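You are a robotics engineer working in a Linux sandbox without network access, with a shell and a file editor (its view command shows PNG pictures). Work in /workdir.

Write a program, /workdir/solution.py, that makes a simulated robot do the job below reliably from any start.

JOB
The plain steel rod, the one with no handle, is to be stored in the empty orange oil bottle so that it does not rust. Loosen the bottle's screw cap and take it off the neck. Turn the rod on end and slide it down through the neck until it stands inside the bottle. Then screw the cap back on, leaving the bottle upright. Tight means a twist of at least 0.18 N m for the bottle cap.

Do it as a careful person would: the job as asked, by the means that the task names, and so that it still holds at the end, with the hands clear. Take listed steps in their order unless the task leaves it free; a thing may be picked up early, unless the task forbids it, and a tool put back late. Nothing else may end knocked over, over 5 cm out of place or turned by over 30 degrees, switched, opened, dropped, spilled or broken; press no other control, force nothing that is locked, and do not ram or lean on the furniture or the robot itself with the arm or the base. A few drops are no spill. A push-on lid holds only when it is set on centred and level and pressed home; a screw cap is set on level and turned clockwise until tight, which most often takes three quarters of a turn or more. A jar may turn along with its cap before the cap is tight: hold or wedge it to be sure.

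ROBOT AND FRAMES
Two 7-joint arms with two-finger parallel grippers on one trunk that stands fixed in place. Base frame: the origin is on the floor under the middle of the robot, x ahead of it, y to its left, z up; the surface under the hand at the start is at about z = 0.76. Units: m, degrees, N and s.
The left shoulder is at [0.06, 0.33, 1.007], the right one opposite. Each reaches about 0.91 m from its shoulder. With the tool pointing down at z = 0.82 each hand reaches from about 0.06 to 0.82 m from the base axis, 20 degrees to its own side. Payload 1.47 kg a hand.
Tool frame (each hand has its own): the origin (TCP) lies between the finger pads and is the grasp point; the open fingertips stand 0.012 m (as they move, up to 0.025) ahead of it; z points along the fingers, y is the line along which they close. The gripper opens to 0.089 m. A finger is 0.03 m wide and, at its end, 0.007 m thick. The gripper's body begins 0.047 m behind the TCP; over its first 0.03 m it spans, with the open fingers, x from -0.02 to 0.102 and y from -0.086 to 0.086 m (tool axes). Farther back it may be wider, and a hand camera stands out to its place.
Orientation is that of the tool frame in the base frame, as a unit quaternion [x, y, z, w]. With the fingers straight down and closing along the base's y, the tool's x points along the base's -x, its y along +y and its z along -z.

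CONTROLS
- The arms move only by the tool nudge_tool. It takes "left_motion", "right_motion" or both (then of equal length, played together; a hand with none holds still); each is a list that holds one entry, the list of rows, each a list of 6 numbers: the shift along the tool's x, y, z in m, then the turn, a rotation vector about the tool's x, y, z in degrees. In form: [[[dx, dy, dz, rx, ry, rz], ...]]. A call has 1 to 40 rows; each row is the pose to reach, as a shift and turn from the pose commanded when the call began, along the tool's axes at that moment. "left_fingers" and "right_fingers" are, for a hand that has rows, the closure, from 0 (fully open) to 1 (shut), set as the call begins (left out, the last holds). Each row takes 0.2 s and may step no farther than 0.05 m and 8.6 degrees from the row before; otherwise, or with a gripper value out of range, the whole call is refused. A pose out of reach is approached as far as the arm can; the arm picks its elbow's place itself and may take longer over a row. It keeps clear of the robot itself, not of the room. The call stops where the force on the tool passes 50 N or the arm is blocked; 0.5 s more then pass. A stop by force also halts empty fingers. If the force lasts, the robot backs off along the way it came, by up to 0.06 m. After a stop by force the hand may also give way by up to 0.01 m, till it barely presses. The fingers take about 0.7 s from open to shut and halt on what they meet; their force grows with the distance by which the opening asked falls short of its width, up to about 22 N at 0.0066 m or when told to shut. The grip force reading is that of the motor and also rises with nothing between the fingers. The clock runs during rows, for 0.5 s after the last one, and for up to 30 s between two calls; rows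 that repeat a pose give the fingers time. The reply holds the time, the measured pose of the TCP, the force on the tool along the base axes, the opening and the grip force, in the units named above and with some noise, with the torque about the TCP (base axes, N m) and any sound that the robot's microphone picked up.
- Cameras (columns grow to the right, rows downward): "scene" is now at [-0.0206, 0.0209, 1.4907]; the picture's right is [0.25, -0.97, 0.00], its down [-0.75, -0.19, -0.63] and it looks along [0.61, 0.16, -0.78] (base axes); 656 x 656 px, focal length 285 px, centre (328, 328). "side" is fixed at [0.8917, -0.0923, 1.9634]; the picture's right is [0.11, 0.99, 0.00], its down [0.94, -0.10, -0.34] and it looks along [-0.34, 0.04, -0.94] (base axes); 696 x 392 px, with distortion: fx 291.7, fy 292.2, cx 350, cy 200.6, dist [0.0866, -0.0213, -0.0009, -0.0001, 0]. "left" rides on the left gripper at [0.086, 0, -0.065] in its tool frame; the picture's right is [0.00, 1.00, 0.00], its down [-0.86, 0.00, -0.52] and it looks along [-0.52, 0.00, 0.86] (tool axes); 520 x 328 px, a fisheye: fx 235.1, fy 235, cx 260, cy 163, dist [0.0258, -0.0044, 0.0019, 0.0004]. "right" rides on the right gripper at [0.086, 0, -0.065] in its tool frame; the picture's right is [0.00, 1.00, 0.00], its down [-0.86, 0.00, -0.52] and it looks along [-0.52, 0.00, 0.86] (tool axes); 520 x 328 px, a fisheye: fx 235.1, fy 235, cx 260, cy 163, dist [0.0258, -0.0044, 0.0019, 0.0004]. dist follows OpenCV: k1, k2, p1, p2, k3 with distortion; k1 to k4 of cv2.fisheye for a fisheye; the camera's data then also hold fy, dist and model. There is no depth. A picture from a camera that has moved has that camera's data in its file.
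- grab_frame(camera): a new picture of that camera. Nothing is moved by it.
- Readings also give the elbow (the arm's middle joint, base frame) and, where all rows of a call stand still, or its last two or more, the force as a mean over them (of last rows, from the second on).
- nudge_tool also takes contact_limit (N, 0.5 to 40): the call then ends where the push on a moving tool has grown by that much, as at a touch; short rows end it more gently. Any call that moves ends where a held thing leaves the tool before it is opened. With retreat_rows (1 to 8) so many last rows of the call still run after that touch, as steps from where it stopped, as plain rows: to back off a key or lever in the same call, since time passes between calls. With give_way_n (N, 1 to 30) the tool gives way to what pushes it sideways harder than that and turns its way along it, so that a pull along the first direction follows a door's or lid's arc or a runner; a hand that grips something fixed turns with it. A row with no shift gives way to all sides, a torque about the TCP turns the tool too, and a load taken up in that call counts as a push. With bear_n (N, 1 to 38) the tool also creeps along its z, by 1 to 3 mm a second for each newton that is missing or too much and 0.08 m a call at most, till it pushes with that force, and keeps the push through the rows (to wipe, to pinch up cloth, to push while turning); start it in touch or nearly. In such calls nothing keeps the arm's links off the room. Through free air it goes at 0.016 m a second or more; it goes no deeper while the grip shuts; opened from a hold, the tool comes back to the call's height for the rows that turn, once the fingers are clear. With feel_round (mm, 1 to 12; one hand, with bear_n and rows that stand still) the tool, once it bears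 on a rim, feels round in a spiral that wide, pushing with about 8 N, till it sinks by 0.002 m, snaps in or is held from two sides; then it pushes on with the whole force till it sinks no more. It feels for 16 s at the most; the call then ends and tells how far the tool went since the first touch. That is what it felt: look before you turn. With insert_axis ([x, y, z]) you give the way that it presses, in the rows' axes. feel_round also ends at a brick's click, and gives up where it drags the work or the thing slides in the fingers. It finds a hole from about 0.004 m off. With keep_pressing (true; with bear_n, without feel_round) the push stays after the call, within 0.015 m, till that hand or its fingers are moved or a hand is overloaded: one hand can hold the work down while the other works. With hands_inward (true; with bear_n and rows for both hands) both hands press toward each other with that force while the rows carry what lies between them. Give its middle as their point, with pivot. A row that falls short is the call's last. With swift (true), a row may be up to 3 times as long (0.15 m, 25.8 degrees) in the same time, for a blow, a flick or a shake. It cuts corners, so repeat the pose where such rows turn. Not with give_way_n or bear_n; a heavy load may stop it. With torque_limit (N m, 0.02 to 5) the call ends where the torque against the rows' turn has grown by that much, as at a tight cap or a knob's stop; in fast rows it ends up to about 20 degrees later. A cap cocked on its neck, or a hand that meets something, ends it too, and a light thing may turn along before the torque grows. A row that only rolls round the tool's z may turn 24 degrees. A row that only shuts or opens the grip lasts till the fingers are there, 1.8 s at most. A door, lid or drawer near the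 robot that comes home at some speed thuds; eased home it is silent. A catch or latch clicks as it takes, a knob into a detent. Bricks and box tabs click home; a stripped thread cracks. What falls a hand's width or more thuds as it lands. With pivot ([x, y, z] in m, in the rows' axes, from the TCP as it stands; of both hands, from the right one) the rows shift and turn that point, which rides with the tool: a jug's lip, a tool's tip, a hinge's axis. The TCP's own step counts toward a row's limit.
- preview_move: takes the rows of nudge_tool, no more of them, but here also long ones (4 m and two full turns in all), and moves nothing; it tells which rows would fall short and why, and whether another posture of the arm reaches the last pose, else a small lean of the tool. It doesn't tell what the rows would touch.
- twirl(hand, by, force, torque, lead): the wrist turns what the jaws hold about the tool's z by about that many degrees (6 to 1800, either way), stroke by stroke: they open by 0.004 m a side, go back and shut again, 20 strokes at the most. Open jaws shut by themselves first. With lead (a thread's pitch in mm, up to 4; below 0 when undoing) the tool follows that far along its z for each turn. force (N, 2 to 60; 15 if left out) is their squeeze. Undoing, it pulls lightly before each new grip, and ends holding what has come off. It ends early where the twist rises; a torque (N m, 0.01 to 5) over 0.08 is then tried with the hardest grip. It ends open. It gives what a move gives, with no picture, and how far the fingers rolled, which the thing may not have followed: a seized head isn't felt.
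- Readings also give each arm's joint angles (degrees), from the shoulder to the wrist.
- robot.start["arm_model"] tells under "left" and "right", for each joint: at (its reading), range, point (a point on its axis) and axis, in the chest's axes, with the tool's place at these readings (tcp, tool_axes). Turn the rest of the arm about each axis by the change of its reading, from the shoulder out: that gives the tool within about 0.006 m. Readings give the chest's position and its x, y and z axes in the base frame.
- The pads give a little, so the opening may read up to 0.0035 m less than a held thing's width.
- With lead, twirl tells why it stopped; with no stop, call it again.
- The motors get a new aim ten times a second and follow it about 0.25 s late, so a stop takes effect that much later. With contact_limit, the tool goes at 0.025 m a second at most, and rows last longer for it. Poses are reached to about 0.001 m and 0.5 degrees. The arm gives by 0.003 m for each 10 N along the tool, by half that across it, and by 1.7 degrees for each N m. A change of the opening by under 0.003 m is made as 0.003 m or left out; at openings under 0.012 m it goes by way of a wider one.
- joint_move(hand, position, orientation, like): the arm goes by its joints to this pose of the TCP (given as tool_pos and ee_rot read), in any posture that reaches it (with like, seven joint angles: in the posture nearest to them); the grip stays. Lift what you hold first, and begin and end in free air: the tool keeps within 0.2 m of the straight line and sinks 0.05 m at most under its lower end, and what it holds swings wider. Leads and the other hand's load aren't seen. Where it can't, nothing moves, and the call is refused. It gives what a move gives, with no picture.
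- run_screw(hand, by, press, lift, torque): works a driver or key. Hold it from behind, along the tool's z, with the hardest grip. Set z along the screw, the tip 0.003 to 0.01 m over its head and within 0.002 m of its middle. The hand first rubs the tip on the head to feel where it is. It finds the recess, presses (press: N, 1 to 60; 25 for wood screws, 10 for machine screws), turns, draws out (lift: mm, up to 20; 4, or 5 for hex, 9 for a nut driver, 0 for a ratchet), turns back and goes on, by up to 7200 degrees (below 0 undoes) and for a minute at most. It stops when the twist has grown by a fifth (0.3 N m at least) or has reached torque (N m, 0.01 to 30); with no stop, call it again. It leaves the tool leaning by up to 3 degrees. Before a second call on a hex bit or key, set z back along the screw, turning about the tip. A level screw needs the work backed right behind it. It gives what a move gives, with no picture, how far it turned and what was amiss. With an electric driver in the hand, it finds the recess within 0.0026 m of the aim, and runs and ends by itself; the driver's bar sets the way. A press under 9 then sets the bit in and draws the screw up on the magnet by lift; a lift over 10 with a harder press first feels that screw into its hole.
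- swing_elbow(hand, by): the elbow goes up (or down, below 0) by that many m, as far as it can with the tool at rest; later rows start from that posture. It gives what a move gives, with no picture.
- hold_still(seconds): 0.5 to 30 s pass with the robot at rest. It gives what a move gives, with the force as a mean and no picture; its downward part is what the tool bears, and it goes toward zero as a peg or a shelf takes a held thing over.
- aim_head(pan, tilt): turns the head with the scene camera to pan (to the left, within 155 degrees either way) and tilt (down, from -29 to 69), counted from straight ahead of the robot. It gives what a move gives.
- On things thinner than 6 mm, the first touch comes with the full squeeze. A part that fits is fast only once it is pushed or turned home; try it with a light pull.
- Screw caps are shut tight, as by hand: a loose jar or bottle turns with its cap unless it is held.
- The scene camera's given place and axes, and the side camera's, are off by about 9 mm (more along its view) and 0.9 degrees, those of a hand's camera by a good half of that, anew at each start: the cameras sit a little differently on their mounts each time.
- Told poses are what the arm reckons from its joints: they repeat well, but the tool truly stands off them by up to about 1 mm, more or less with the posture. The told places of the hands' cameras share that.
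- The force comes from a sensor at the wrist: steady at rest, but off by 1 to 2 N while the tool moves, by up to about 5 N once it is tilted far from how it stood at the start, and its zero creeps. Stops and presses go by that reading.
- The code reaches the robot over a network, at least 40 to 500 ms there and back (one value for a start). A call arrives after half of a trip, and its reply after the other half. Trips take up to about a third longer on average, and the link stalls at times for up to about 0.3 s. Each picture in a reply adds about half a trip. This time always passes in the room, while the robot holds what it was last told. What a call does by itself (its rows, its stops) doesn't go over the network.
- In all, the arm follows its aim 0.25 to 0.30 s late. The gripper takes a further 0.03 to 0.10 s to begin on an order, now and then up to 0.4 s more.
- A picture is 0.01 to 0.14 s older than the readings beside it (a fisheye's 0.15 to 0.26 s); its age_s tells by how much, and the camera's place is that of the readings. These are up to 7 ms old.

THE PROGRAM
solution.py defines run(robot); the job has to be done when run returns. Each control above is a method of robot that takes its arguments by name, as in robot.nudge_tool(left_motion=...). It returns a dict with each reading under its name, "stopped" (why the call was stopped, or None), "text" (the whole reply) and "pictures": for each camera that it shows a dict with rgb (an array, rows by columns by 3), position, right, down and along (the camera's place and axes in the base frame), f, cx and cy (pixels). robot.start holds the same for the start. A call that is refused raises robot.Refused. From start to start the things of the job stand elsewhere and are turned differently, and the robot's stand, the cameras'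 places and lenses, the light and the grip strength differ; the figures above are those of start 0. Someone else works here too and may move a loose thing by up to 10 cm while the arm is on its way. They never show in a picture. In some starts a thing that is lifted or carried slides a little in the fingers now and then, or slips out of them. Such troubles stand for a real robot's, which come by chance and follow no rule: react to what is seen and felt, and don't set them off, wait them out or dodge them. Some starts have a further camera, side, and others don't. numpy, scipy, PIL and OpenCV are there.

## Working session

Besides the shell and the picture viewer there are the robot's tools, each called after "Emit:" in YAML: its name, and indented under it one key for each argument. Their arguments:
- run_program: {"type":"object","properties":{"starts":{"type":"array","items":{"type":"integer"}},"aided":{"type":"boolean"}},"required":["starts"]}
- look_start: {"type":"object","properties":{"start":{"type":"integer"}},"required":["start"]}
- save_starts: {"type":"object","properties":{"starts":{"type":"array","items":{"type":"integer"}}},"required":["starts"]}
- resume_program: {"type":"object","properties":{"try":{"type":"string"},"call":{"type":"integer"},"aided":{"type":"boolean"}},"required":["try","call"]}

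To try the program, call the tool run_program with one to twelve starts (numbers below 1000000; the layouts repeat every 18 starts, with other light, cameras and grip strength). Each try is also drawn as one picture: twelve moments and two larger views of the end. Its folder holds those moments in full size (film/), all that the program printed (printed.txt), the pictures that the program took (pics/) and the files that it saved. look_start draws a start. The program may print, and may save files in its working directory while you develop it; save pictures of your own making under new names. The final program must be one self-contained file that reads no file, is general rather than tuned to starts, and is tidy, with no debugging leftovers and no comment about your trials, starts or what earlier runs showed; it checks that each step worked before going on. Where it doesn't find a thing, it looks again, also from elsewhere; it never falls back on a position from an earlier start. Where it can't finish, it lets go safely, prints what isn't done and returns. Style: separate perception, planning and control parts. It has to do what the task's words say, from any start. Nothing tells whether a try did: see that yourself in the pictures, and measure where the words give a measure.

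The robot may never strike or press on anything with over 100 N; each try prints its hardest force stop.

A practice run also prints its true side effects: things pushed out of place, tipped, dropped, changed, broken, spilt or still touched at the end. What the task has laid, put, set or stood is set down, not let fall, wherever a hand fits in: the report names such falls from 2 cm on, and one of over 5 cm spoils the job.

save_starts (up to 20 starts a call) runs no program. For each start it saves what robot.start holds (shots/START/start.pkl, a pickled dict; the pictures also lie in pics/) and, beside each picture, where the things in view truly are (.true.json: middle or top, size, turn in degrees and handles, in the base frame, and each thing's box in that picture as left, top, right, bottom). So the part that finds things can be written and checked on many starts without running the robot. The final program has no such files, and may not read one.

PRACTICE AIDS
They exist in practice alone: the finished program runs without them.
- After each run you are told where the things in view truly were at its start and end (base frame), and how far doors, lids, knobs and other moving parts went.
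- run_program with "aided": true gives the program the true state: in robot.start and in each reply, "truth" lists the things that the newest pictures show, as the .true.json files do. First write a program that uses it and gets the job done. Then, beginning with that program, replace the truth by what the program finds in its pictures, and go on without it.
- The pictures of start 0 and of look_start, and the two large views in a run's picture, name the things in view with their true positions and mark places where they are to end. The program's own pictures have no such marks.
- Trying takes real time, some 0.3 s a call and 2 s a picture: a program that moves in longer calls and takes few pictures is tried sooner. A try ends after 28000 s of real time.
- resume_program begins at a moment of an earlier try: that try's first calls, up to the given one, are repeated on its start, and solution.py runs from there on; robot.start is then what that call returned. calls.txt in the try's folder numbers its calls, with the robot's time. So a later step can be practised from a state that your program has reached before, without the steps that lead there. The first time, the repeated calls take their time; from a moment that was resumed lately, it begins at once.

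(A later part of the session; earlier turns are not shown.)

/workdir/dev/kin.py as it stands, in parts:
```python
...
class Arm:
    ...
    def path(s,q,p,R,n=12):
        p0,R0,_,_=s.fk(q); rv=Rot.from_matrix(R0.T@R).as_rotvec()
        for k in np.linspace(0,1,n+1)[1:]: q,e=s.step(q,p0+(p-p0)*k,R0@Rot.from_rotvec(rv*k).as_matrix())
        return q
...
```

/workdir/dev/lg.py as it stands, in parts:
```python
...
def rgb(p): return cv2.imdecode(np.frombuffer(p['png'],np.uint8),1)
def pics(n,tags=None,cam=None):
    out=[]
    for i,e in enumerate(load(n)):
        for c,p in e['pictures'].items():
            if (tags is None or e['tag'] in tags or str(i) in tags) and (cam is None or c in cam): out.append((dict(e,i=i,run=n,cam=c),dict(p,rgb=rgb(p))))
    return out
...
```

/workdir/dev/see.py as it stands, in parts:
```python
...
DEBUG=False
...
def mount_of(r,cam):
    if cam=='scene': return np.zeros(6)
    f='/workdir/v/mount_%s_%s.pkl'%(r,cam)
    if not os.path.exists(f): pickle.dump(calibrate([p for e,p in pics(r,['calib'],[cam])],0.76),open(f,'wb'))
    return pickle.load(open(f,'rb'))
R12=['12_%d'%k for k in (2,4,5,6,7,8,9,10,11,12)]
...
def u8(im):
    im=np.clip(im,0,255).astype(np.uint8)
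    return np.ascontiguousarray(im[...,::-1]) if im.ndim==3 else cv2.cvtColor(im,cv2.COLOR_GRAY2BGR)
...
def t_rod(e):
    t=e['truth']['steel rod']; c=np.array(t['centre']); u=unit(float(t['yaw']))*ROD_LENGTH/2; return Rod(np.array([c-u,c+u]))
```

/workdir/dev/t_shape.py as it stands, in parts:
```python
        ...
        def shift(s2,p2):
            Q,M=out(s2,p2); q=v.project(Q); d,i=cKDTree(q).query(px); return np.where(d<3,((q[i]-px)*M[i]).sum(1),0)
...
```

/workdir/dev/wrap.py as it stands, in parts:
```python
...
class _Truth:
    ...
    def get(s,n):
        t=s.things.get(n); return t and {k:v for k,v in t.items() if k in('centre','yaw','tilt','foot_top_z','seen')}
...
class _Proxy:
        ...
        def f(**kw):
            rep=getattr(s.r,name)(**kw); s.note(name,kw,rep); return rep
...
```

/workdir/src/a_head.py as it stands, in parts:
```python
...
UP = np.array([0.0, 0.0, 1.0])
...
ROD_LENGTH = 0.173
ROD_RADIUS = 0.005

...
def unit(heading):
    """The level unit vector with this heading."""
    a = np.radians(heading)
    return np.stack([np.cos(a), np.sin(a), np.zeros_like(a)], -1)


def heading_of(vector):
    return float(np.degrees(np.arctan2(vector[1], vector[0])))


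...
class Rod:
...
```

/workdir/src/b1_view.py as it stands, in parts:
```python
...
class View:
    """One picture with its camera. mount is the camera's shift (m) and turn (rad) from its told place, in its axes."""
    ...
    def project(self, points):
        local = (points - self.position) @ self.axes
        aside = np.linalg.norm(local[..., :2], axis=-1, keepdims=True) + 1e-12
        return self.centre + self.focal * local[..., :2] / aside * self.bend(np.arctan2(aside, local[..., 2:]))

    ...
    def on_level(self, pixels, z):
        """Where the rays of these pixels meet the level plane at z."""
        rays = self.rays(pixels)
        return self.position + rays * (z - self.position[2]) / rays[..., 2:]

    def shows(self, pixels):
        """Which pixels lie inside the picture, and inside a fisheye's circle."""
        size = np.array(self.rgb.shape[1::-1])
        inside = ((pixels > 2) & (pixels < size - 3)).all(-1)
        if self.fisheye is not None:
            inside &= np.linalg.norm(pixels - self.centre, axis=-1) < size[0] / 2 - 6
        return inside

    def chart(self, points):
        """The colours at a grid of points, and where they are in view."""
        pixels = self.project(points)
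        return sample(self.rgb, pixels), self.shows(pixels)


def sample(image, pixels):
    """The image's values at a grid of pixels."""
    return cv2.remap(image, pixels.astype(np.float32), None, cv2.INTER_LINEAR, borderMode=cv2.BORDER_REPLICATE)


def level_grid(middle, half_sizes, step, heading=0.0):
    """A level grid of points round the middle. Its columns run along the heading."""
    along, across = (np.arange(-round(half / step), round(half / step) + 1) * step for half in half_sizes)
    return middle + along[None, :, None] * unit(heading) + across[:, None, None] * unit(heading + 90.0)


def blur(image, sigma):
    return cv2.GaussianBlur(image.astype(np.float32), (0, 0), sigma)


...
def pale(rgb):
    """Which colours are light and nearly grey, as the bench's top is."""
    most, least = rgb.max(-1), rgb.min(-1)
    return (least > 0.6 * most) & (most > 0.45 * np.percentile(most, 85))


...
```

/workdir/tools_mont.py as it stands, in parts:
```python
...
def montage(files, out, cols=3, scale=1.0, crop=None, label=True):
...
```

View /workdir/v/a.png

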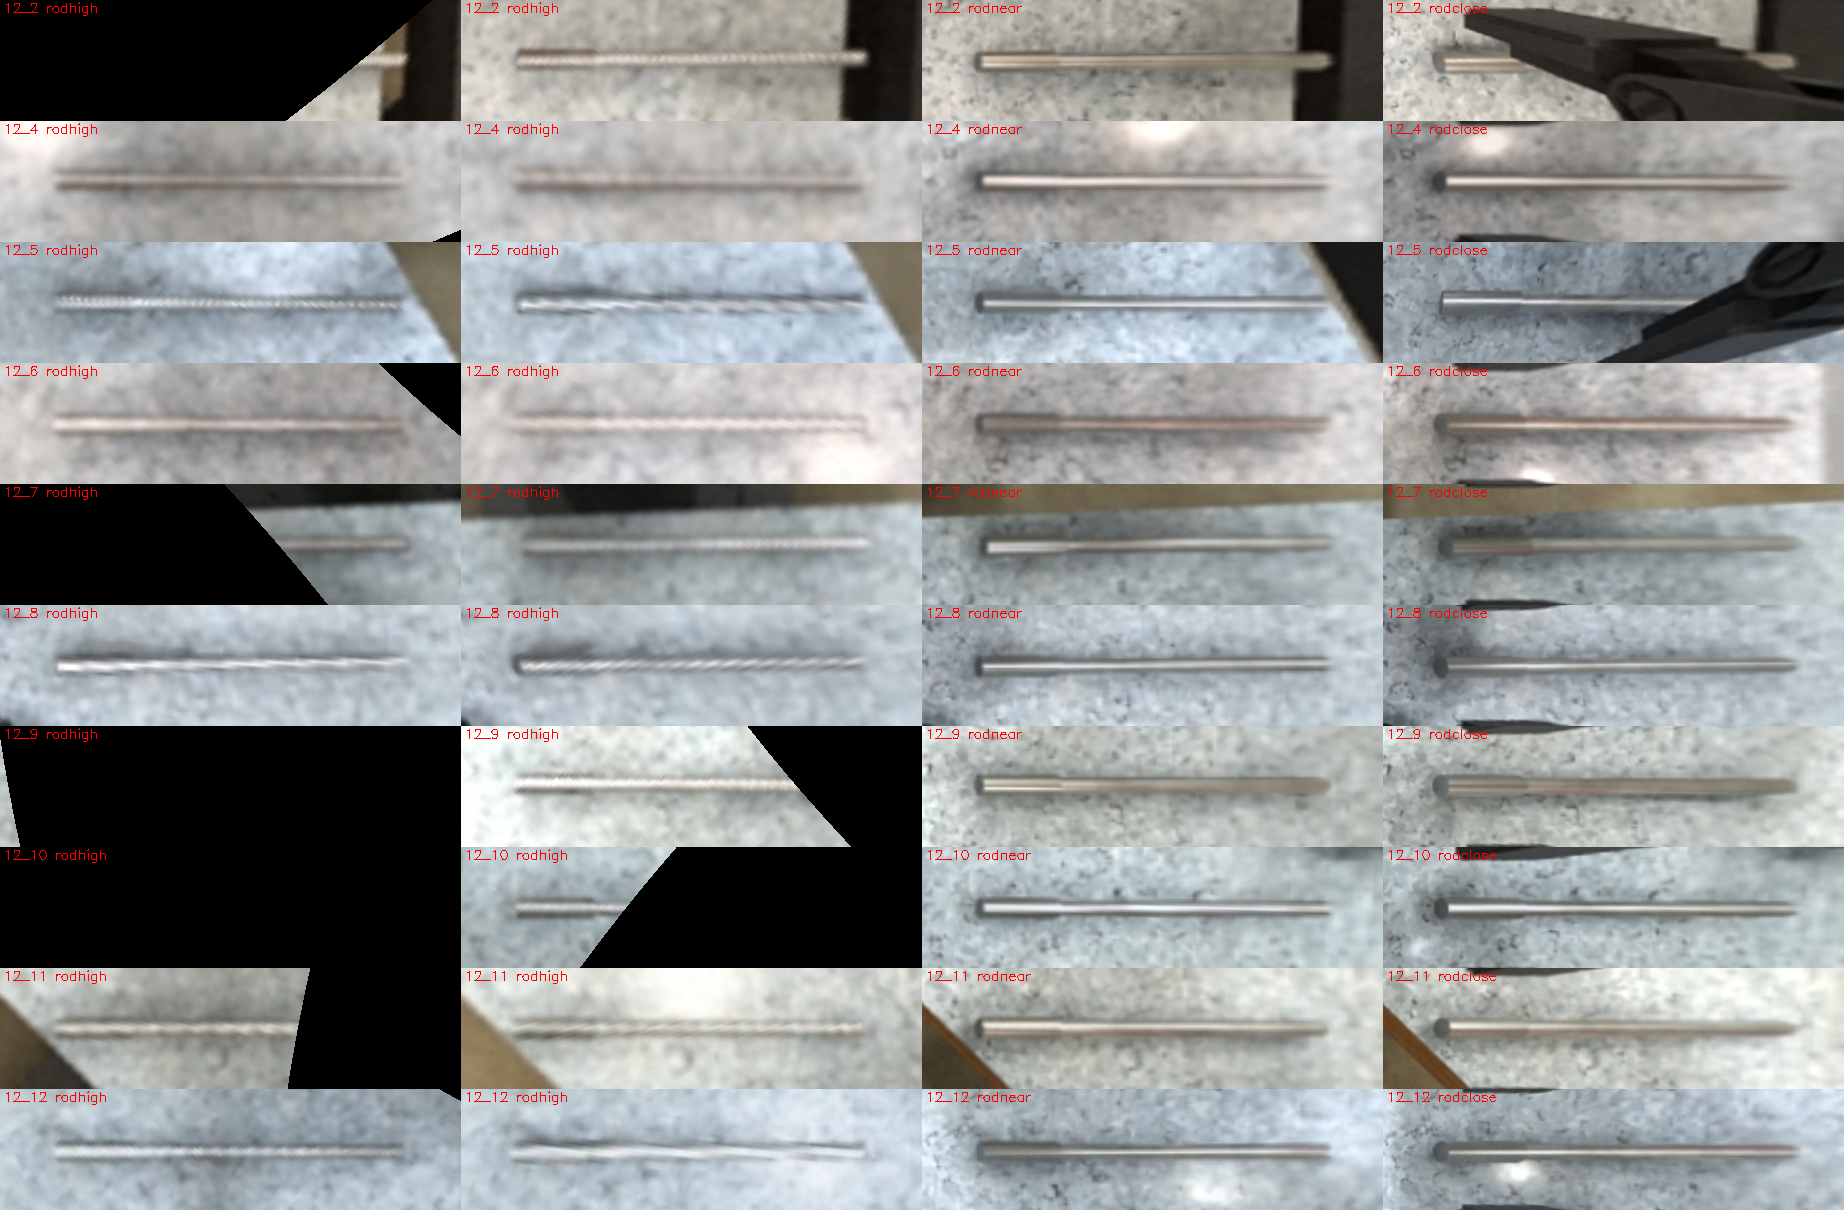

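```bash
cd /workdir; cat > src/b4_rod.py <<'E'

# ----------------------------------------------------------------------------------------------------------------
# Perception: the rod
# ----------------------------------------------------------------------------------------------------------------

def rod_layers(view):
    """A picture's log brightness, and where it is pale like the bench, grey like steel, and dark like the floor."""
    rows, columns = np.indices(view.rgb.shape[:2])
    shown = view.shows(np.stack([columns, rows], -1))
    smooth = blur(view.rgb, 0.7)
    bench = pale(smooth)
    grey = smooth.min(-1) > 0.6 * smooth.max(-1)
    return np.stack([np.log(view.rgb.mean(-1) + 10), bench & shown, grey & shown, ~bench & shown], -1).astype(np.float32)


def rod_marks(layers, step, half_width=0.0038):
    """How much each spot of a chart looks like a rod along its rows: on the bench, and out over the bench's edge."""
    def beside(layer, distance):
        return ndimage.shift(layers[..., layer], (distance / step, 0), order=1, mode="nearest")

    flank = half_width + 0.0048
    left, right = beside(0, -flank), beside(0, flank)
    shaded = np.minimum(left - beside(0, -half_width), right - beside(0, half_width))
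    on_bench = np.clip(shaded / 0.1, 0, 1) * beside(1, -flank) * beside(1, flank) * layers[..., 2]
    bright = layers[..., 0] - np.maximum(left, right)
    overhang = np.clip(bright / 0.3, 0, 1) * np.maximum(beside(3, -flank), beside(3, flank)) * layers[..., 1]
    return on_bench, overhang


def along_rows(image, length, step):
    return ndimage.uniform_filter1d(image, int(length / step) // 2 * 2 + 1, axis=1, mode="constant")


def rod_candidates(view, layers, middle, radius, headings, step):
    """For each heading, the best place of a lying rod within the radius of the middle, as (score, place, heading)."""
    for heading in headings:
        grid = level_grid(middle, (radius + ROD_LENGTH / 2, radius + 0.01), step, heading)
        on_bench, overhang = rod_marks(along_rows(sample(layers, view.project(grid)), 0.012, step), step)
        lying = along_rows(on_bench, ROD_LENGTH, step)
        score = np.minimum(along_rows(np.maximum(on_bench, overhang), ROD_LENGTH, step), 2 * lying)
        row, column = np.unravel_index(score.argmax(), score.shape)
        yield score[row, column], grid[row, column], heading


def find_rod(view, middle, radius):
    """The rod that lies on the bench within the radius of the middle, thick end first, or None."""
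    layers, middle = rod_layers(view), middle + UP * ROD_RADIUS
    _, middle, heading = max(rod_candidates(view, layers, middle, radius, np.arange(0.0, 180.0, 1.5), 0.00125),
                             key=lambda found: found[0])
    score, middle, heading = max(rod_candidates(view, layers, middle, 0.01, heading + np.arange(-2, 2.1, 0.25), 0.0005),
                                 key=lambda found: found[0])
    if DEBUG: print('score %.2f' % score, end=' ')
    if score < 0.5:
        return None
    step = 0.0005
    grid = level_grid(middle, (ROD_LENGTH / 2 + 0.04, 0.015), step, heading)
    strip, centre = sample(layers, view.project(grid)), grid.shape[0] // 2
    marks = np.maximum(*rod_marks(along_rows(strip, 0.003, step), step))[centre - 1:centre + 2].mean(0)
    length, beyond = round(ROD_LENGTH / step), round(0.012 / step)
    template = np.zeros(length + 2 * beyond)
    template[:2 * beyond] = template[:-2 * beyond - 1:-1] = np.repeat([-1.0, 1.0], beyond)
    first = np.correlate(marks, template).argmax() + beyond
    ends = grid[centre, [first, first + length]]
    thick = round(THICK_LENGTH / step)
    widths = [shaded_width(strip[:, begin + 8:begin + thick - 8, 0].mean(1)) for begin in (first, first + length - thick)]
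    if DEBUG: print('widths', np.round(widths, 1), end=' ')
    return Rod(ends if widths[0] > widths[1] else ends[::-1])


def shaded_width(profile):
    """How many steps lie between the steepest fall and the steepest rise at the two flanks of a profile."""
    slope, centre = np.gradient(ndimage.gaussian_filter1d(profile, 1.0)), len(profile) // 2
    flanks = np.maximum(-slope[centre - 5:centre - 16:-1], 0) ** 3, np.maximum(slope[centre + 5:centre + 16], 0) ** 3
    return sum(5 + (flank * np.arange(11)).sum() / (flank.sum() + 1e-12) for flank in flanks)
E
sed -i 's/^ROD_RADIUS = 0.005/ROD_RADIUS = 0.0045\nTHICK_LENGTH = 0.040/' src/a_head.py
cat > dev/t_rod.py <<'E'
import sys; sys.path.insert(0,'/workdir/dev')
import see,time
from see import *
see.DEBUG=True
def test(r,e,p,m):
    rod=t_rod(e); v=View(p,m); t=time.time(); u=(rod.ends[1]-rod.ends[0])/ROD_LENGTH; w=np.cross(UP,u)
    vis=v.shows(v.project(np.linspace(*rod.ends,20))).mean()
    print('%-6s %3s %-8s vis %.1f'%(r,e.get('i'),e.get('tag'),vis),end=' ')
    if e['tag'] in('rodhigh','calib'): f=find_rod(v,v.on_level(v.centre-[0,60],.76),.3)
    else: f=find_rod(v,rod.ends.mean(0)*[1,1,0]+[.02,.01,.76],.12)
    if f is None: print(None); return
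    flip=np.linalg.norm(f.ends[0]-rod.ends[0])>np.linalg.norm(f.ends[1]-rod.ends[0]); E=f.ends[::-1] if flip else f.ends
    print('FLIP' if flip else '', 'along %.1f across %.1f %.1f'%(1000*(E[0]-rod.ends[0])@u,*(1000*(E-rod.ends)@w)),'%.1fs'%(time.time()-t))
if __name__=='__main__':
  for r in R12:
    for e,p in pics(r,sys.argv[1].split(','),['right']): test(r,e,p,mount_of(r,e['cam']))
E
python3 dev/t_rod.py rodnear,rodclose
```

```text
12_2    53 rodnear  vis 1.0 score 0.72 widths [22.1 18.1]  along 2.8 across 8.0 7.3 1.6s
12_2    56 rodclose vis 1.0 score 0.30 None
12_2    61 rodnear  vis 1.0 score 0.50 None
12_4    52 rodnear  vis 1.0 score 1.00 widths [22.7 19.5]  along -0.7 across -0.9 1.4 1.5s
12_4    55 rodclose vis 1.0 score 1.00 widths [22.4 17.9]  along -7.5 across 0.3 1.0 1.5s
12_4    60 rodnear  vis 1.0 score 0.82 widths [24.  20.9]  along -6.0 across -1.3 0.2 1.6s
12_4    63 rodclose vis 1.0 score 0.65 widths [20.9 18.8]  along -11.7 across -0.1 -0.1 1.6s
12_5    53 rodnear  vis 1.0 score 1.00 widths [17.6 21.5]  along -1.3 across 1.0 0.3 1.6s
12_5    56 rodclose vis 1.0 score 0.60 widths [14.1 25.1]  along -45.5 across 1.7 -0.6 1.7s
12_5    61 rodnear  vis 1.0 score 0.25 None
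12_6    53 rodnear  vis 1.0 score 0.93 widths [23.  18.2]  along -1.8 across -0.1 0.6 1.6s
12_6    56 rodclose vis 1.0 score 0.95 widths [27.6 18.5]  along -3.3 across 1.9 2.6 1.6s
12_6    62 rodnear  vis 1.0 score 1.00 widths [22.8 24. ] FLIP along -6.6 across -1.2 0.3 1.6s
12_6    66 rodclose vis 1.0 score 0.99 widths [21.5 24.9] FLIP along 2.7 across 1.7 0.2 1.5s
12_7    53 rodnear  vis 1.0 score 0.87 widths [19.7 23.8]  along -4.7 across 1.3 -1.7 1.5s
12_7    56 rodclose vis 1.0 score 0.79 widths [17.3 24.5]  along -3.7 across -0.5 -0.5 1.6s
12_7    61 rodnear  vis 1.0 score 0.98 widths [19.9 23. ]  along -2.7 across -1.1 -1.9 1.5s
12_7    65 rodclose vis 1.0 score 0.91 widths [15.5 20.8]  along -17.8 across -2.5 -2.5 1.6s
12_8    56 rodnear  vis 1.0 score 1.00 widths [16.2 22. ]  along 1.4 across 0.8 -0.7 1.6s
12_8    59 rodclose vis 1.0 score 0.99 widths [15.5 24.5]  along 3.5 across -1.2 0.3 1.7s
12_8    64 rodnear  vis 1.0 score 1.00 widths [17.9 24.6]  along 1.4 across -6.3 -7.1 1.6s
12_8    67 rodclose vis 1.0 score 0.97 widths [26.1 20.2] FLIP along -13.1 across -0.8 -0.8 1.6s
12_9    55 rodnear  vis 1.0 score 0.99 widths [23.1 20.6]  along -2.6 across -0.4 -0.4 1.6s
12_9    58 rodclose vis 1.0 score 0.96 widths [25.  21.3]  along -7.8 across 0.9 4.7 2.1s
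12_9    63 rodnear  vis 1.0 score 1.00 widths [21.2 17.7]  along 1.6 across 0.5 -2.5 2.2s
12_9    66 rodclose vis 1.0 score 0.86 widths [21.1 23.3] FLIP along -13.6 across -0.2 0.6 2.2s
12_10   51 rodnear  vis 1.0 score 1.00 widths [17.6 21.3]  along -5.2 across 1.6 0.8 2.1s
12_10   54 rodclose vis 1.0 score 1.00 widths [16.6 21.5]  along -9.7 across -0.1 1.4 2.2s
12_10   59 rodnear  vis 1.0 score 0.97 widths [18.1 22.1]  along -3.5 across 0.9 0.1 2.2s
12_10   62 rodclose vis 1.0 score 0.73 widths [26.3 20.9] FLIP along -11.1 across -1.2 -1.9 2.1s
12_11   52 rodnear  vis 1.0 score 0.93 widths [24.7 22.8]  along -2.4 across 0.1 0.1 2.0s
12_11   55 rodclose vis 1.0 score 0.99 widths [22.7 15.4]  along 4.4 across 7.8 0.3 2.0s
12_11   60 rodnear  vis 1.0 score 0.99 widths [21.9 19. ]  along 2.3 across -1.2 1.1 2.1s
12_11   63 rodclose vis 1.0 score 0.93 widths [22.3 23.1] FLIP along 6.3 across -1.5 2.3 2.0s
12_12   54 rodnear  vis 1.0 score 1.00 widths [22.2 16.8]  along 0.6 across 2.1 0.6 2.0s
12_12   57 rodclose vis 1.0 score 0.93 widths [22.1 20.9]  along -1.9 across 0.9 4.7 2.0s
12_12   62 rodnear  vis 1.0 score 1.00 widths [21.3 19. ]  along -3.7 across 0.0 0.8 2.0s
12_12   65 rodclose vis 1.0 score 0.97 widths [21.  23.7] FLIP along -11.4 across 0.1 1.6 2.0s
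```

```bash
cd /workdir; cat > dev/t_rodv.py <<'E'
import sys; sys.path.insert(0,'/workdir/dev')
from see import *
ims=[]
for r in R12[1:9]:
    its=(pics(r,['rodnear','rodclose']))[:4]
    its=(its*4)[:4]
    for e,p in its:
        rod=t_rod(e); v=View(p,mount_of(r,'right')); h=heading_of(rod.ends[1]-rod.ends[0]); parts=[]
        for end in rod.ends:
            g=level_grid(end,(.022,.013),.0002,h); c,sh=v.chart(g); im=u8(c*sh[...,None]); cv2.line(im,(110,0),(110,20),(0,0,255),1); parts.append(im)
        im=np.hstack(parts); cv2.putText(im,r+' '+e['tag'],(3,125),0,.45,(0,0,255),1); ims.append(im)
montage(ims,'v/a.png',4)
E
python3 dev/t_rodv.py
```

```text
(no output)
```

View /workdir/v/a.png

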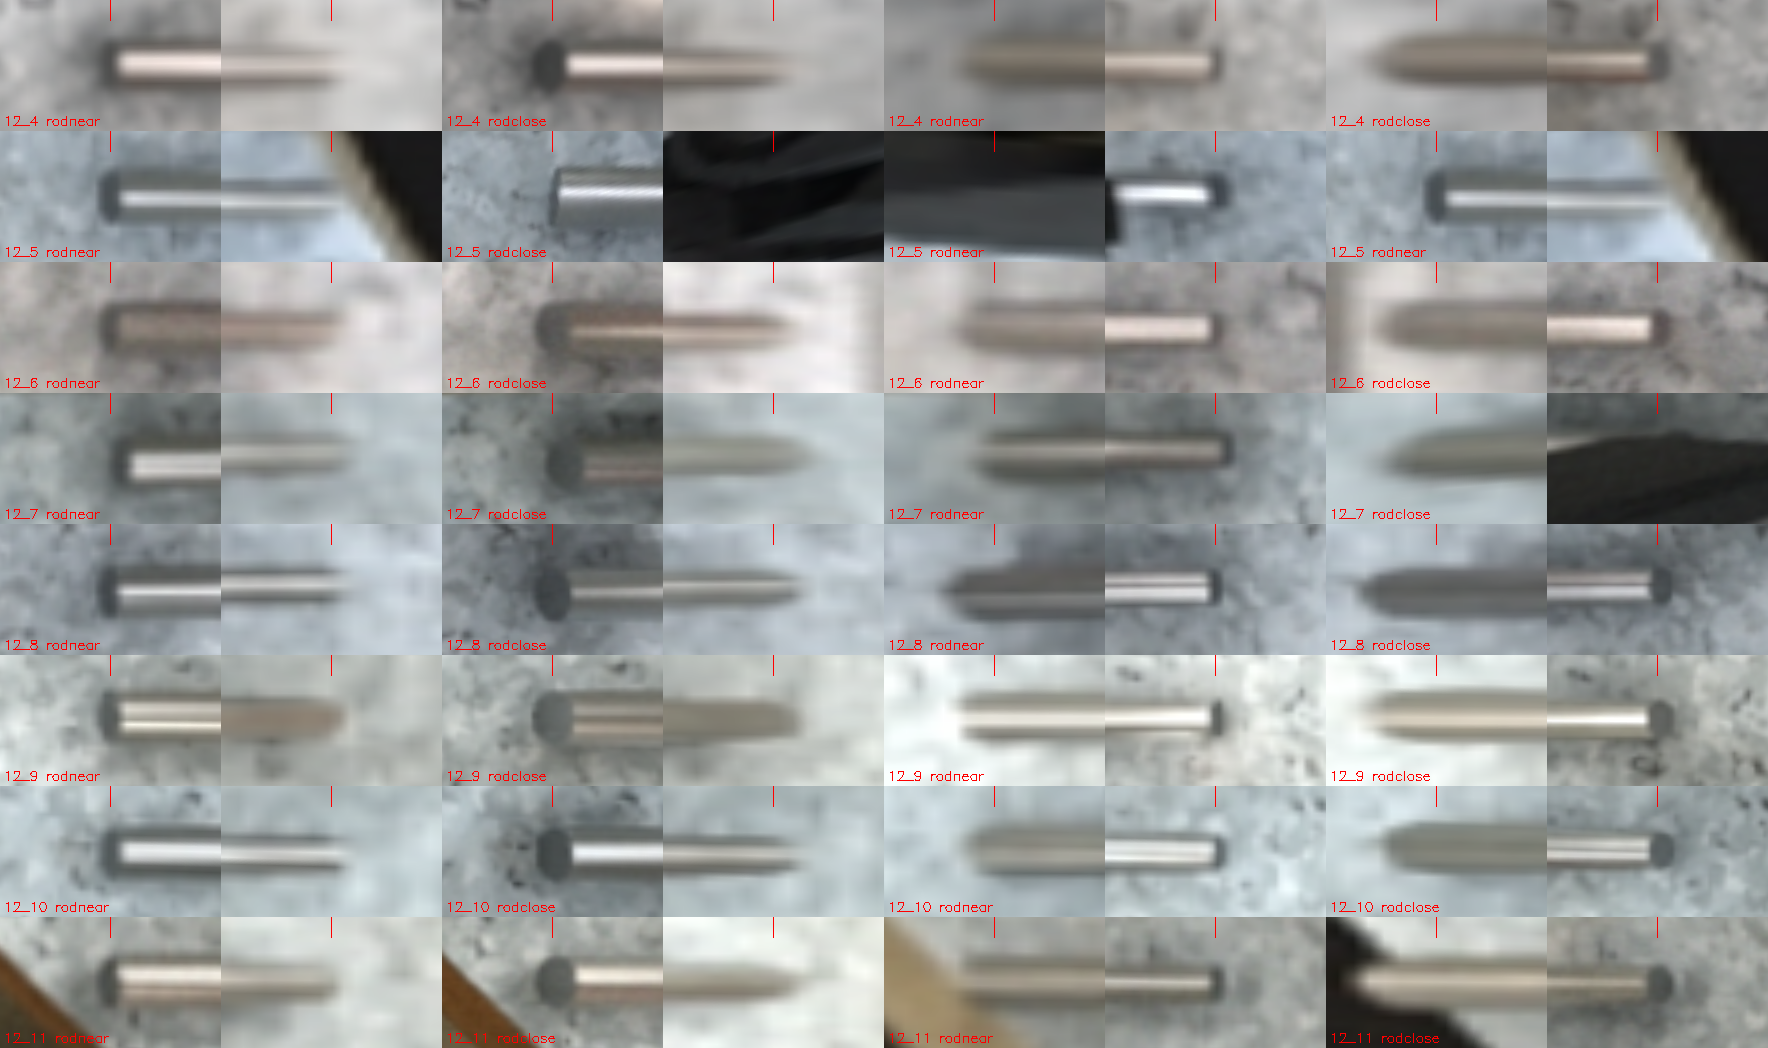

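```bash
cd /workdir; cat > src/b4_rod.py <<'E'

# ----------------------------------------------------------------------------------------------------------------
# Perception: the rod
# ----------------------------------------------------------------------------------------------------------------

def rod_layers(view):
    """A picture's log brightness, and where it is pale like the bench, grey like steel, and not the bench."""
    rows, columns = np.indices(view.rgb.shape[:2])
    shown = view.shows(np.stack([columns, rows], -1))
    smooth = blur(view.rgb, 0.7)
    bench, grey = pale(smooth), smooth.min(-1) > 0.55 * smooth.max(-1)
    layers = [np.log(view.rgb.mean(-1) + 10), bench & shown, grey & shown, ~bench & shown]
    return np.stack(layers, -1).astype(np.float32)


def along_rows(image, length, step):
    return cv2.blur(image, (int(length / step) // 2 * 2 + 1, 1), borderType=cv2.BORDER_CONSTANT)


def rod_score(chart, step, contrast):
    """For each spot of a chart of rod_layers, how much it looks like the middle of a rod that lies along the rows.

    On the bench a rod has two shaded flanks; out over the bench's edge it is brighter than the floor.
    """
    chart = along_rows(chart, 0.012, step)
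    edge, flank = round(0.0038 / step), round(0.0086 / step)
    left, right = np.roll(chart, flank, 0), np.roll(chart, -flank, 0)
    light = chart[..., 0]
    shaded = np.minimum(left[..., 0] - np.roll(light, edge, 0), right[..., 0] - np.roll(light, -edge, 0))
    lying = np.tanh(np.maximum(shaded, 0) / contrast) * left[..., 1] * right[..., 1] * chart[..., 2]
    bright = np.maximum(light - np.maximum(left[..., 0], right[..., 0]), 0)
    overhang = np.tanh(bright / (3 * contrast)) * np.maximum(left[..., 3], right[..., 3]) * chart[..., 1]
    score = np.minimum(along_rows(np.maximum(lying, overhang), ROD_LENGTH, step), 2 * along_rows(lying, ROD_LENGTH, step))
    score[:flank] = score[-flank:] = 0
    return score


def best_rod(view, layers, middle, radius, headings, step, contrast):
    """The score, middle and heading of what looks most like a lying rod within the radius of the middle."""
    found = []
    for heading in headings:
        grid = level_grid(middle, (radius + ROD_LENGTH / 2, radius + 0.01), step, heading)
        score = rod_score(sample(layers, view.project(grid)), step, contrast)
        spot = np.unravel_index(score.argmax(), score.shape)
        found.append((score[spot], grid[spot], heading))
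    return max(found, key=lambda candidate: candidate[0])


def rod_end(view, layers, near, outward):
    """How well each spot round this one, going outward, fits as a rod's end; and the rod's width there."""
    step, window = 0.0005, 20
    strip = sample(layers, view.project(level_grid(near, (0.035, 0.0085), step, outward)))[..., 0]
    profile = strip[:, 10:45].mean(1)
    detail = strip - ndimage.gaussian_filter1d(strip, 6, axis=0, mode="nearest")
    own = detail[:, 10:45].mean(1)
    likeness = np.clip(own @ detail / (own @ own + 1e-6), -0.2, 1.2)
    fit = np.correlate(likeness, np.repeat([1.0, -1.0], window), "same") / window
    ray = near - view.position
    parallax = 0.5 * ROD_RADIUS * (ray @ unit(outward)) / -ray[2]
    slope, centre = np.gradient(ndimage.gaussian_filter1d(profile, 1.0)), len(profile) // 2
    flanks = np.maximum([-slope[centre - 5:centre - 16:-1], slope[centre + 5:centre + 16]], 0) ** 3 + 1e-12
    width = step * (flanks @ np.arange(5, 16) / flanks.sum(1)).sum()
    return np.interp(np.arange(-30, 31) + parallax / step, np.arange(len(fit)) - len(fit) // 2, fit), width


def find_rod(view, middle, radius):
    """The rod that lies on the bench within the radius of the middle, thick end first, or None."""
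    layers, middle = rod_layers(view), middle + UP * ROD_RADIUS
    score, middle, heading = best_rod(view, layers, middle, radius, np.arange(0.0, 180.0, 1.5), 0.00125, 0.08)
    if DEBUG: print('score %.2f' % score, end=' ')
    if score < 0.55:
        return None
    _, middle, heading = best_rod(view, layers, middle, 0.012, heading + np.arange(-3, 3.1, 0.25), 0.0005, 0.4)
    half = unit(heading) * ROD_LENGTH / 2
    for _ in range(2):
        ahead, width_ahead = rod_end(view, layers, middle + half, heading)
        behind, width_behind = rod_end(view, layers, middle - half, heading + 180)
        middle = middle + unit(heading) * 0.0005 * ((ahead + behind[::-1]).argmax() - 30)
    if DEBUG: print('ends %.2f widths %.1f %.1f' % ((ahead + behind[::-1]).max(), 1000 * width_ahead, 1000 * width_behind), end=' ')
    return Rod(middle + np.outer([1, -1] if width_ahead > width_behind else [-1, 1], half))
E
python3 dev/t_rod.py rodnear,rodclose,rodhigh | cut -c1-130
```

```text
12_2    46 rodhigh  vis 0.1 score 0.32 None
12_2    49 rodhigh  vis 1.0 score 0.71 ends 1.97 widths 11.1 10.8 FLIP along 2.3 across -0.4 -1.1 5.0s
12_2    53 rodnear  vis 1.0 score 0.70 ends 1.16 widths 9.3 10.7  along -16.2 across 1.1 0.4 1.1s
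12_2    56 rodclose vis 1.0 score 0.29 None
12_2    61 rodnear  vis 1.0 score 0.46 None
12_4    45 rodhigh  vis 1.0 score 0.77 ends 1.63 widths 11.1 11.5  along -1.3 across -1.3 -1.3 5.2s
12_4    48 rodhigh  vis 1.0 score 0.71 ends 1.61 widths 11.4 13.1  along -1.8 across -2.2 -1.5 5.3s
12_4    52 rodnear  vis 1.0 score 0.94 ends 1.58 widths 9.8 11.5  along -0.2 across -0.5 1.0 1.0s
12_4    55 rodclose vis 1.0 score 0.98 ends 1.34 widths 9.0 12.1  along 0.7 across 0.3 1.1 1.0s
12_4    60 rodnear  vis 1.0 score 0.78 ends 1.55 widths 11.0 11.7  along -0.5 across -1.6 0.6 1.0s
12_4    63 rodclose vis 1.0 score 0.67 ends 1.83 widths 10.6 10.3 FLIP along -1.2 across -0.8 0.7 1.1s
12_5    46 rodhigh  vis 1.0 score 0.81 ends 1.81 widths 12.3 9.5  along -0.0 across -0.6 0.9 5.1s
12_5    49 rodhigh  vis 1.0 score 0.90 ends 1.95 widths 12.8 10.7  along -1.0 across 0.4 0.4 5.0s
12_5    53 rodnear  vis 1.0 score 0.97 ends 1.64 widths 10.4 8.8  along -1.0 across 0.6 0.6 1.0s
12_5    56 rodclose vis 1.0 score 0.56 ends 0.82 widths 12.1 9.8  along -41.3 across 7.3 6.6 1.1s
12_5    61 rodnear  vis 1.0 score 0.27 None
12_6    46 rodhigh  vis 1.0 score 0.64 ends 1.22 widths 11.9 12.8  along -1.3 across 0.6 0.6 4.9s
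12_6    49 rodhigh  vis 1.0 score 0.47 None
12_6    53 rodnear  vis 1.0 score 0.87 ends 2.13 widths 9.0 11.2  along -1.1 across 0.1 0.9 1.1s
12_6    56 rodclose vis 1.0 score 0.92 ends 1.36 widths 8.9 14.4  along -1.6 across 2.5 1.0 1.1s
12_6    62 rodnear  vis 1.0 score 0.92 ends 1.54 widths 12.2 11.8 FLIP along -0.8 across -0.3 0.5 1.1s
12_6    66 rodclose vis 1.0 score 0.92 ends 1.59 widths 12.7 10.8 FLIP along -2.3 across -0.3 0.5 1.1s
12_7    46 rodhigh  vis 0.3 score 0.33 None
12_7    49 rodhigh  vis 1.0 score 0.77 ends 1.44 widths 11.3 8.7  along 2.4 across 8.3 6.0 5.0s
12_7    53 rodnear  vis 1.0 score 0.72 ends 1.52 widths 11.8 9.7  along 1.8 across 1.3 -0.9 1.1s
12_7    56 rodclose vis 1.0 score 0.71 ends 1.72 widths 11.4 8.4  along 2.3 across -0.5 -0.5 1.1s
12_7    61 rodnear  vis 1.0 score 0.88 ends 1.40 widths 11.8 11.3  along 1.0 across -0.6 -1.4 1.0s
12_7    65 rodclose vis 1.0 score 0.87 ends 1.14 widths 10.8 9.8  along -11.7 across -1.0 -3.2 1.0s
12_8    48 rodhigh  vis 1.0 score 0.91 ends 1.52 widths 12.0 10.6  along -0.3 across 0.1 -2.2 5.4s
12_8    51 rodhigh  vis 1.0 score 0.97 ends 1.91 widths 12.7 10.1  along -1.0 across -0.6 -2.1 5.8s
12_8    56 rodnear  vis 1.0 score 0.95 ends 1.58 widths 11.1 8.1  along -0.1 across 0.3 -1.2 1.2s
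12_8    59 rodclose vis 1.0 score 0.91 ends 1.49 widths 12.9 7.9  along 2.0 across -1.7 -0.2 1.2s
12_8    64 rodnear  vis 1.0 score 0.95 ends 1.45 widths 12.2 9.4  along -2.6 across -6.3 -7.1 1.1s
12_8    67 rodclose vis 1.0 score 0.79 ends 1.17 widths 9.6 13.2 FLIP along -1.1 across 0.3 -1.2 1.1s
12_9    47 rodhigh  vis 0.0 score 0.31 None
12_9    51 rodhigh  vis 0.8 score 0.71 ends 1.03 widths 11.7 11.2 FLIP along -28.5 across -2.1 -0.6 5.7s
12_9    55 rodnear  vis 1.0 score 0.89 ends 1.67 widths 10.3 11.4  along 0.4 across -0.2 0.6 1.1s
12_9    58 rodclose vis 1.0 score 0.89 ends 1.27 widths 11.6 11.9  along -2.3 across 1.6 0.9 1.1s
12_9    63 rodnear  vis 1.0 score 0.96 ends 1.60 widths 9.1 10.8  along -0.9 across -0.5 -1.2 1.1s
12_9    66 rodclose vis 1.0 score 0.82 ends 0.20 widths 12.5 9.6 FLIP along -18.1 across -1.2 1.8 1.2s
12_10   43 rodhigh  vis 0.0 score 0.28 None
12_10   46 rodhigh  vis 0.3 score 0.41 None
12_10   51 rodnear  vis 1.0 score 0.97 ends 1.66 widths 10.7 8.9  along 0.8 across 0.7 0.7 1.2s
12_10   54 rodclose vis 1.0 score 0.97 ends 1.55 widths 10.9 8.3  along 2.3 across 1.2 1.2 1.1s
12_10   59 rodnear  vis 1.0 score 0.94 ends 1.70 widths 11.2 9.0  along 0.0 across 0.1 0.9 1.1s
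12_10   62 rodclose vis 1.0 score 0.69 ends 1.68 widths 10.7 12.9 FLIP along -4.8 across -1.2 -1.9 1.2s
12_11   44 rodhigh  vis 0.7 score 0.54 None
12_11   47 rodhigh  vis 1.0 score 0.95 ends 1.60 widths 11.0 11.5  along -0.8 across -0.5 0.3 5.3s
12_11   52 rodnear  vis 1.0 score 0.85 ends 1.35 widths 11.9 12.1  along -0.9 across 0.1 0.1 1.1s
12_11   55 rodclose vis 1.0 score 0.92 ends 1.30 widths 7.9 11.8  along 4.0 across 9.1 0.1 1.1s
12_11   60 rodnear  vis 1.0 score 0.97 ends 1.61 widths 9.9 11.0  along -1.2 across -0.4 1.1 1.1s
12_11   63 rodclose vis 1.0 score 0.89 ends 1.09 widths 11.0 10.9 FLIP along 3.3 across -0.7 1.5 1.1s
12_12   46 rodhigh  vis 1.0 score 0.94 ends 1.56 widths 8.6 11.8  along -0.5 across 1.5 1.5 5.5s
12_12   49 rodhigh  vis 1.0 score 0.83 ends 1.20 widths 9.4 12.5  along -1.3 across 1.9 0.4 5.6s
12_12   54 rodnear  vis 1.0 score 0.98 ends 1.26 widths 8.3 11.2  along 0.6 across 1.4 1.4 1.1s
12_12   57 rodclose vis 1.0 score 0.88 ends 1.20 widths 8.7 11.3  along 2.1 across 1.9 1.9 1.1s
12_12   62 rodnear  vis 1.0 score 0.97 ends 1.58 widths 9.6 10.8  along -0.2 across 0.5 1.3 1.1s
12_12   65 rodclose vis 1.0 score 0.95 ends 1.78 widths 11.5 10.9 FLIP along -3.9 across 0.5 1.3 1.1s
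```

```bash
cd /workdir; cat > src/b4_rod.py <<'E'

# ----------------------------------------------------------------------------------------------------------------
# Perception: the rod
# ----------------------------------------------------------------------------------------------------------------

def rod_layers(view):
    """A picture's log brightness, and where it is pale like the bench, grey like steel, and not the bench."""
    rows, columns = np.indices(view.rgb.shape[:2])
    shown = view.shows(np.stack([columns, rows], -1))
    smooth = blur(view.rgb, 0.7)
    bench, grey = pale(smooth), smooth.min(-1) > 0.55 * smooth.max(-1)
    layers = [np.log(view.rgb.mean(-1) + 10), bench & shown, grey & shown, ~bench & shown]
    return np.stack(layers, -1).astype(np.float32)


def box(image, along, across, step):
    """The mean over a box of this size (m), in a chart with this step."""
    size = tuple(int(length / step) // 2 * 2 + 1 for length in (along, across))
    return cv2.blur(image, size, borderType=cv2.BORDER_CONSTANT)


def rod_score(chart, step, contrast):
    """For each spot of a chart of rod_layers, how much it looks like the middle of a rod that lies along the rows.

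    On the bench a rod is a streak with shaded flanks; out over the bench's edge it is brighter than the floor.
    """
    chart = box(chart, 0.02, 0, step)
    edge, flank = round(0.0038 / step), round(0.0086 / step)
    left, right = np.roll(chart, flank, 0), np.roll(chart, -flank, 0)
    light = chart[..., 0]
    shaded = np.minimum(left[..., 0] - np.roll(light, edge, 0), right[..., 0] - np.roll(light, -edge, 0))
    slope = np.gradient(light, step, axis=0)
    streaked = 0.012 * (box(np.abs(slope), 0, 0.012, step) - np.abs(box(slope, 0, 0.012, step)))
    lying = np.tanh(np.sqrt(np.maximum(shaded, 0) * np.maximum(streaked, 0)) / contrast)
    lying *= left[..., 1] * right[..., 1] * chart[..., 2]
    bright = np.maximum(light - np.maximum(left[..., 0], right[..., 0]), 0)
    overhang = np.tanh(bright / (3 * contrast)) * np.maximum(left[..., 3], right[..., 3]) * chart[..., 1]
    score = np.minimum(box(np.maximum(lying, overhang), ROD_LENGTH, 0, step), 2 * box(lying, ROD_LENGTH, 0, step))
    score[:flank] = score[-flank:] = 0
    return score


def best_rod(view, layers, middle, radius, headings, step, contrast):
    """The score, middle and heading of what looks most like a lying rod within the radius of the middle."""
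    found = []
    for heading in headings:
        grid = level_grid(middle, (radius + ROD_LENGTH / 2, radius + 0.01), step, heading)
        score = rod_score(sample(layers, view.project(grid)), step, contrast)
        spot = np.unravel_index(score.argmax(), score.shape)
        found.append((score[spot], grid[spot], heading))
    return max(found, key=lambda candidate: candidate[0])


def rod_end(view, layers, near, outward):
    """How well each spot round this one, going outward, fits as a rod's end; and the rod's width there."""
    step, window, inner = 0.0005, 20, slice(10, 45)
    strip = sample(layers, view.project(level_grid(near, (0.035, 0.0085), step, outward)))
    light, centre = strip[..., 0], len(strip) // 2
    detail = light - ndimage.gaussian_filter1d(light, 6, axis=0, mode="nearest")
    own = detail[:, inner].mean(1)
    likeness = np.where(strip[[0, -1], :, 3].max(0) > 0.5, (light[centre] - light[[0, -1]].max(0)) / 0.4,
                        own @ detail / (own @ own + 1e-6))
    fit = np.correlate(likeness.clip(-0.2, 1.2), np.repeat([1.0, -1.0], window), "same") / window
    ray = near - view.position
    parallax = 0.5 * ROD_RADIUS * (ray @ unit(outward)) / -ray[2]
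    slope = np.gradient(ndimage.gaussian_filter1d(light[:, inner].mean(1), 1.0))
    flanks = np.maximum([-slope[centre - 5:centre - 16:-1], slope[centre + 5:centre + 16]], 0) ** 3 + 1e-12
    width = step * (flanks @ np.arange(5, 16) / flanks.sum(1)).sum()
    return np.interp(np.arange(-30, 31) + parallax / step, np.arange(len(fit)) - len(fit) // 2, fit), width


def find_rod(view, middle, radius):
    """The rod that lies on the bench within the radius of the middle, thick end first, or None."""
    layers, middle = rod_layers(view), middle + UP * ROD_RADIUS
    score, middle, heading = best_rod(view, layers, middle, radius, np.arange(0.0, 180.0, 1.5), 0.00125, 0.12)
    if DEBUG: print('score %.2f' % score, end=' ')
    if score < 0.45:
        return None
    _, middle, heading = best_rod(view, layers, middle, 0.012, heading + np.arange(-3, 3.1, 0.25), 0.0005, 0.6)
    half = unit(heading) * ROD_LENGTH / 2
    for _ in range(2):
        ahead, width_ahead = rod_end(view, layers, middle + half, heading)
        behind, width_behind = rod_end(view, layers, middle - half, heading + 180)
        middle = middle + unit(heading) * 0.0005 * ((ahead + behind[::-1]).argmax() - 30)
    if DEBUG: print('ends %.2f widths %.1f %.1f' % ((ahead + behind[::-1]).max(), 1000 * width_ahead, 1000 * width_behind), end=' ')
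    return Rod(middle + np.outer([1, -1] if width_ahead > width_behind else [-1, 1], half))
E
cat > dev/t_rod.py <<'E'
import sys,io,contextlib; sys.path.insert(0,'/workdir/dev')
import see,time
from see import *
from multiprocessing import Pool
see.DEBUG=True
def test(a):
    r,i,cam=a; e,p=pics(r,[str(i)],[cam])[0]; out=io.StringIO()
    with contextlib.redirect_stdout(out):
        rod=t_rod(e); v=View(p,mount_of(r,cam)); t=time.time(); u=(rod.ends[1]-rod.ends[0])/ROD_LENGTH; w=np.cross(UP,u)
        vis=v.shows(v.project(np.linspace(*rod.ends,20))).mean()
        print('%-5s %3s %-8s v%.1f'%(r,e.get('i'),e.get('tag'),vis),end=' ')
        if e['tag'] not in('rodnear','rodclose'): f=find_rod(v,v.on_level(v.centre-[0,60],.76),.28)
        else: f=find_rod(v,rod.ends.mean(0)*[1,1,0]+[.02,.01,.76],.1)
        if f is not None:
            flip=np.linalg.norm(f.ends[0]-rod.ends[0])>np.linalg.norm(f.ends[1]-rod.ends[0]); E=f.ends[::-1] if flip else f.ends
            print('FLIP' if flip else '', 'al %.0f ac %.0f %.0f'%(1000*(E[0]-rod.ends[0])@u,*(1000*(E-rod.ends)@w)),end='')
    return out.getvalue().replace('score ','').replace('widths ','')
if __name__=='__main__':
    cv2.setNumThreads(1)
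    jobs=[(r,e['i'],e['cam']) for r in (sys.argv[3].split(',') if len(sys.argv)>3 else R12) for e,p in pics(r,sys.argv[1].split(','),sys.argv[2].split(','))]
    L=Pool(2).map(test,jobs)
    for k in range(0,len(L),2): print('%-75s| %s'%(L[k],L[k+1] if k+1<len(L) else ''))
E
OMP_NUM_THREADS=1 python3 dev/t_rod.py rodnear,rodclose,rodhigh right
```

```text
12_2   46 rodhigh  v0.1 0.36                                               | 12_2   49 rodhigh  v1.0 0.88 ends 2.08 11.0 10.8 FLIP al 2 ac -0 -1
12_2   53 rodnear  v1.0 0.77 ends 2.17 10.0 11.1  al 1 ac 1 -0             | 12_2   56 rodclose v1.0 0.33 
12_2   61 rodnear  v1.0 0.46 ends 1.76 9.6 8.6 FLIP al 0 ac -7 -0          | 12_4   45 rodhigh  v1.0 0.91 ends 1.63 11.2 11.5  al -1 ac -1 -1
12_4   48 rodhigh  v1.0 0.87 ends 1.63 8.4 7.2 FLIP al -2 ac 4 6           | 12_4   52 rodnear  v1.0 1.00 ends 1.58 9.8 11.5  al 0 ac -1 1
12_4   55 rodclose v1.0 1.00 ends 1.34 9.0 12.1  al 1 ac 0 1               | 12_4   60 rodnear  v1.0 0.94 ends 1.60 11.1 11.8  al -0 ac -1 -0
12_4   63 rodclose v1.0 0.80 ends 1.85 10.7 10.3 FLIP al -1 ac -0 0        | 12_5   46 rodhigh  v1.0 0.96 ends 1.80 12.3 9.6  al -0 ac -0 1
12_5   49 rodhigh  v1.0 0.97 ends 1.95 12.8 10.6  al -1 ac 0 1             | 12_5   53 rodnear  v1.0 1.00 ends 1.80 10.4 8.8  al -0 ac 0 1
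12_5   56 rodclose v1.0 0.57 ends 0.84 9.9 8.9  al -14 ac 0 3              | 12_5   61 rodnear  v1.0 0.27 
12_6   46 rodhigh  v1.0 0.75 ends 1.19 12.0 12.8  al -2 ac 0 1             | 12_6   49 rodhigh  v1.0 0.73 ends 1.47 11.1 13.6  al 0 ac 0 1
12_6   53 rodnear  v1.0 0.95 ends 2.12 9.0 11.2  al -1 ac -0 1             | 12_6   56 rodclose v1.0 0.98 ends 1.27 9.4 14.5  al -3 ac 3 2
12_6   62 rodnear  v1.0 0.98 ends 1.56 12.2 11.8 FLIP al -1 ac 1 1         | 12_6   66 rodclose v1.0 0.98 ends 1.60 12.6 10.7 FLIP al -2 ac 0 1
12_7   46 rodhigh  v0.3 0.36                                               | 12_7   49 rodhigh  v1.0 0.88 ends 1.65 13.3 12.5  al 3 ac 0 -1
12_7   53 rodnear  v1.0 0.93 ends 1.52 11.8 9.7  al 2 ac 1 -1              | 12_7   56 rodclose v1.0 0.75 ends 1.58 11.5 8.4  al 0 ac -1 -0
12_7   61 rodnear  v1.0 0.99 ends 1.40 11.8 11.3  al 1 ac -1 -1            | 12_7   65 rodclose v1.0 0.83 ends 1.41 10.7 9.7  al -12 ac -1 -3
12_8   48 rodhigh  v1.0 0.98 ends 1.52 12.0 10.6  al -1 ac 0 -2            | 12_8   51 rodhigh  v1.0 0.99 ends 1.91 12.7 10.1  al -1 ac -1 -2
12_8   56 rodnear  v1.0 1.00 ends 1.60 11.1 8.1  al -0 ac -0 -1            | 12_8   59 rodclose v1.0 0.98 ends 1.50 13.3 7.9  al 2 ac -2 0
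12_8   64 rodnear  v1.0 0.95 ends 1.91 11.5 10.7  al -2 ac 1 -1            | 12_8   67 rodclose v1.0 0.95 ends 1.17 9.6 13.2 FLIP al -1 ac 0 -1
12_9   47 rodhigh  v0.0 0.28                                               | 12_9   51 rodhigh  v0.8 0.77 ends 1.03 11.7 11.2 FLIP al -28 ac -2 -1
12_9   55 rodnear  v1.0 0.91 ends 1.67 10.4 11.4  al 0 ac -0 1             | 12_9   58 rodclose v1.0 0.96 ends 1.21 11.7 11.9  al -3 ac 2 2
12_9   63 rodnear  v1.0 1.00 ends 1.59 8.7 10.8  al -1 ac 0 -2             | 12_9   66 rodclose v1.0 0.93 ends 1.64 11.2 10.3 FLIP al -1 ac 0 1
12_10  43 rodhigh  v0.0 0.27                                               | 12_10  46 rodhigh  v0.3 0.39 
12_10  51 rodnear  v1.0 1.00 ends 1.65 10.7 8.9  al 1 ac 1 1               | 12_10  54 rodclose v1.0 1.00 ends 1.55 10.9 8.3  al 2 ac 1 1
12_10  59 rodnear  v1.0 0.99 ends 1.70 11.2 9.0  al 0 ac 0 1               | 12_10  62 rodclose v1.0 0.83 ends 1.62 10.7 13.0 FLIP al -5 ac -0 -2
12_11  44 rodhigh  v0.7 0.62 ends 0.91 12.3 9.9 FLIP al -41 ac -1 0        | 12_11  47 rodhigh  v1.0 0.98 ends 1.60 11.1 11.5  al -1 ac 0 1
12_11  52 rodnear  v1.0 0.94 ends 1.37 12.2 12.1 FLIP al -1 ac 0 1         | 12_11  55 rodclose v1.0 0.96 ends 1.93 9.4 11.8  al 3 ac -1 3
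12_11  60 rodnear  v1.0 0.99 ends 1.60 9.9 11.0  al -1 ac -0 1             | 12_11  63 rodclose v1.0 0.95 ends 1.20 11.0 10.9 FLIP al 7 ac -1 2
12_12  46 rodhigh  v1.0 0.99 ends 1.57 8.6 11.8  al -0 ac 1 1              | 12_12  49 rodhigh  v1.0 0.97 ends 1.20 9.4 12.5  al -1 ac 2 0
12_12  54 rodnear  v1.0 1.00 ends 1.26 8.3 11.2  al 1 ac 1 1               | 12_12  57 rodclose v1.0 0.96 ends 1.15 9.5 11.3  al 2 ac 1 4
12_12  62 rodnear  v1.0 1.00 ends 1.59 9.5 10.8  al -0 ac 1 1              | 12_12  65 rodclose v1.0 1.00 ends 1.78 11.5 10.9 FLIP al -4 ac 1 1
```

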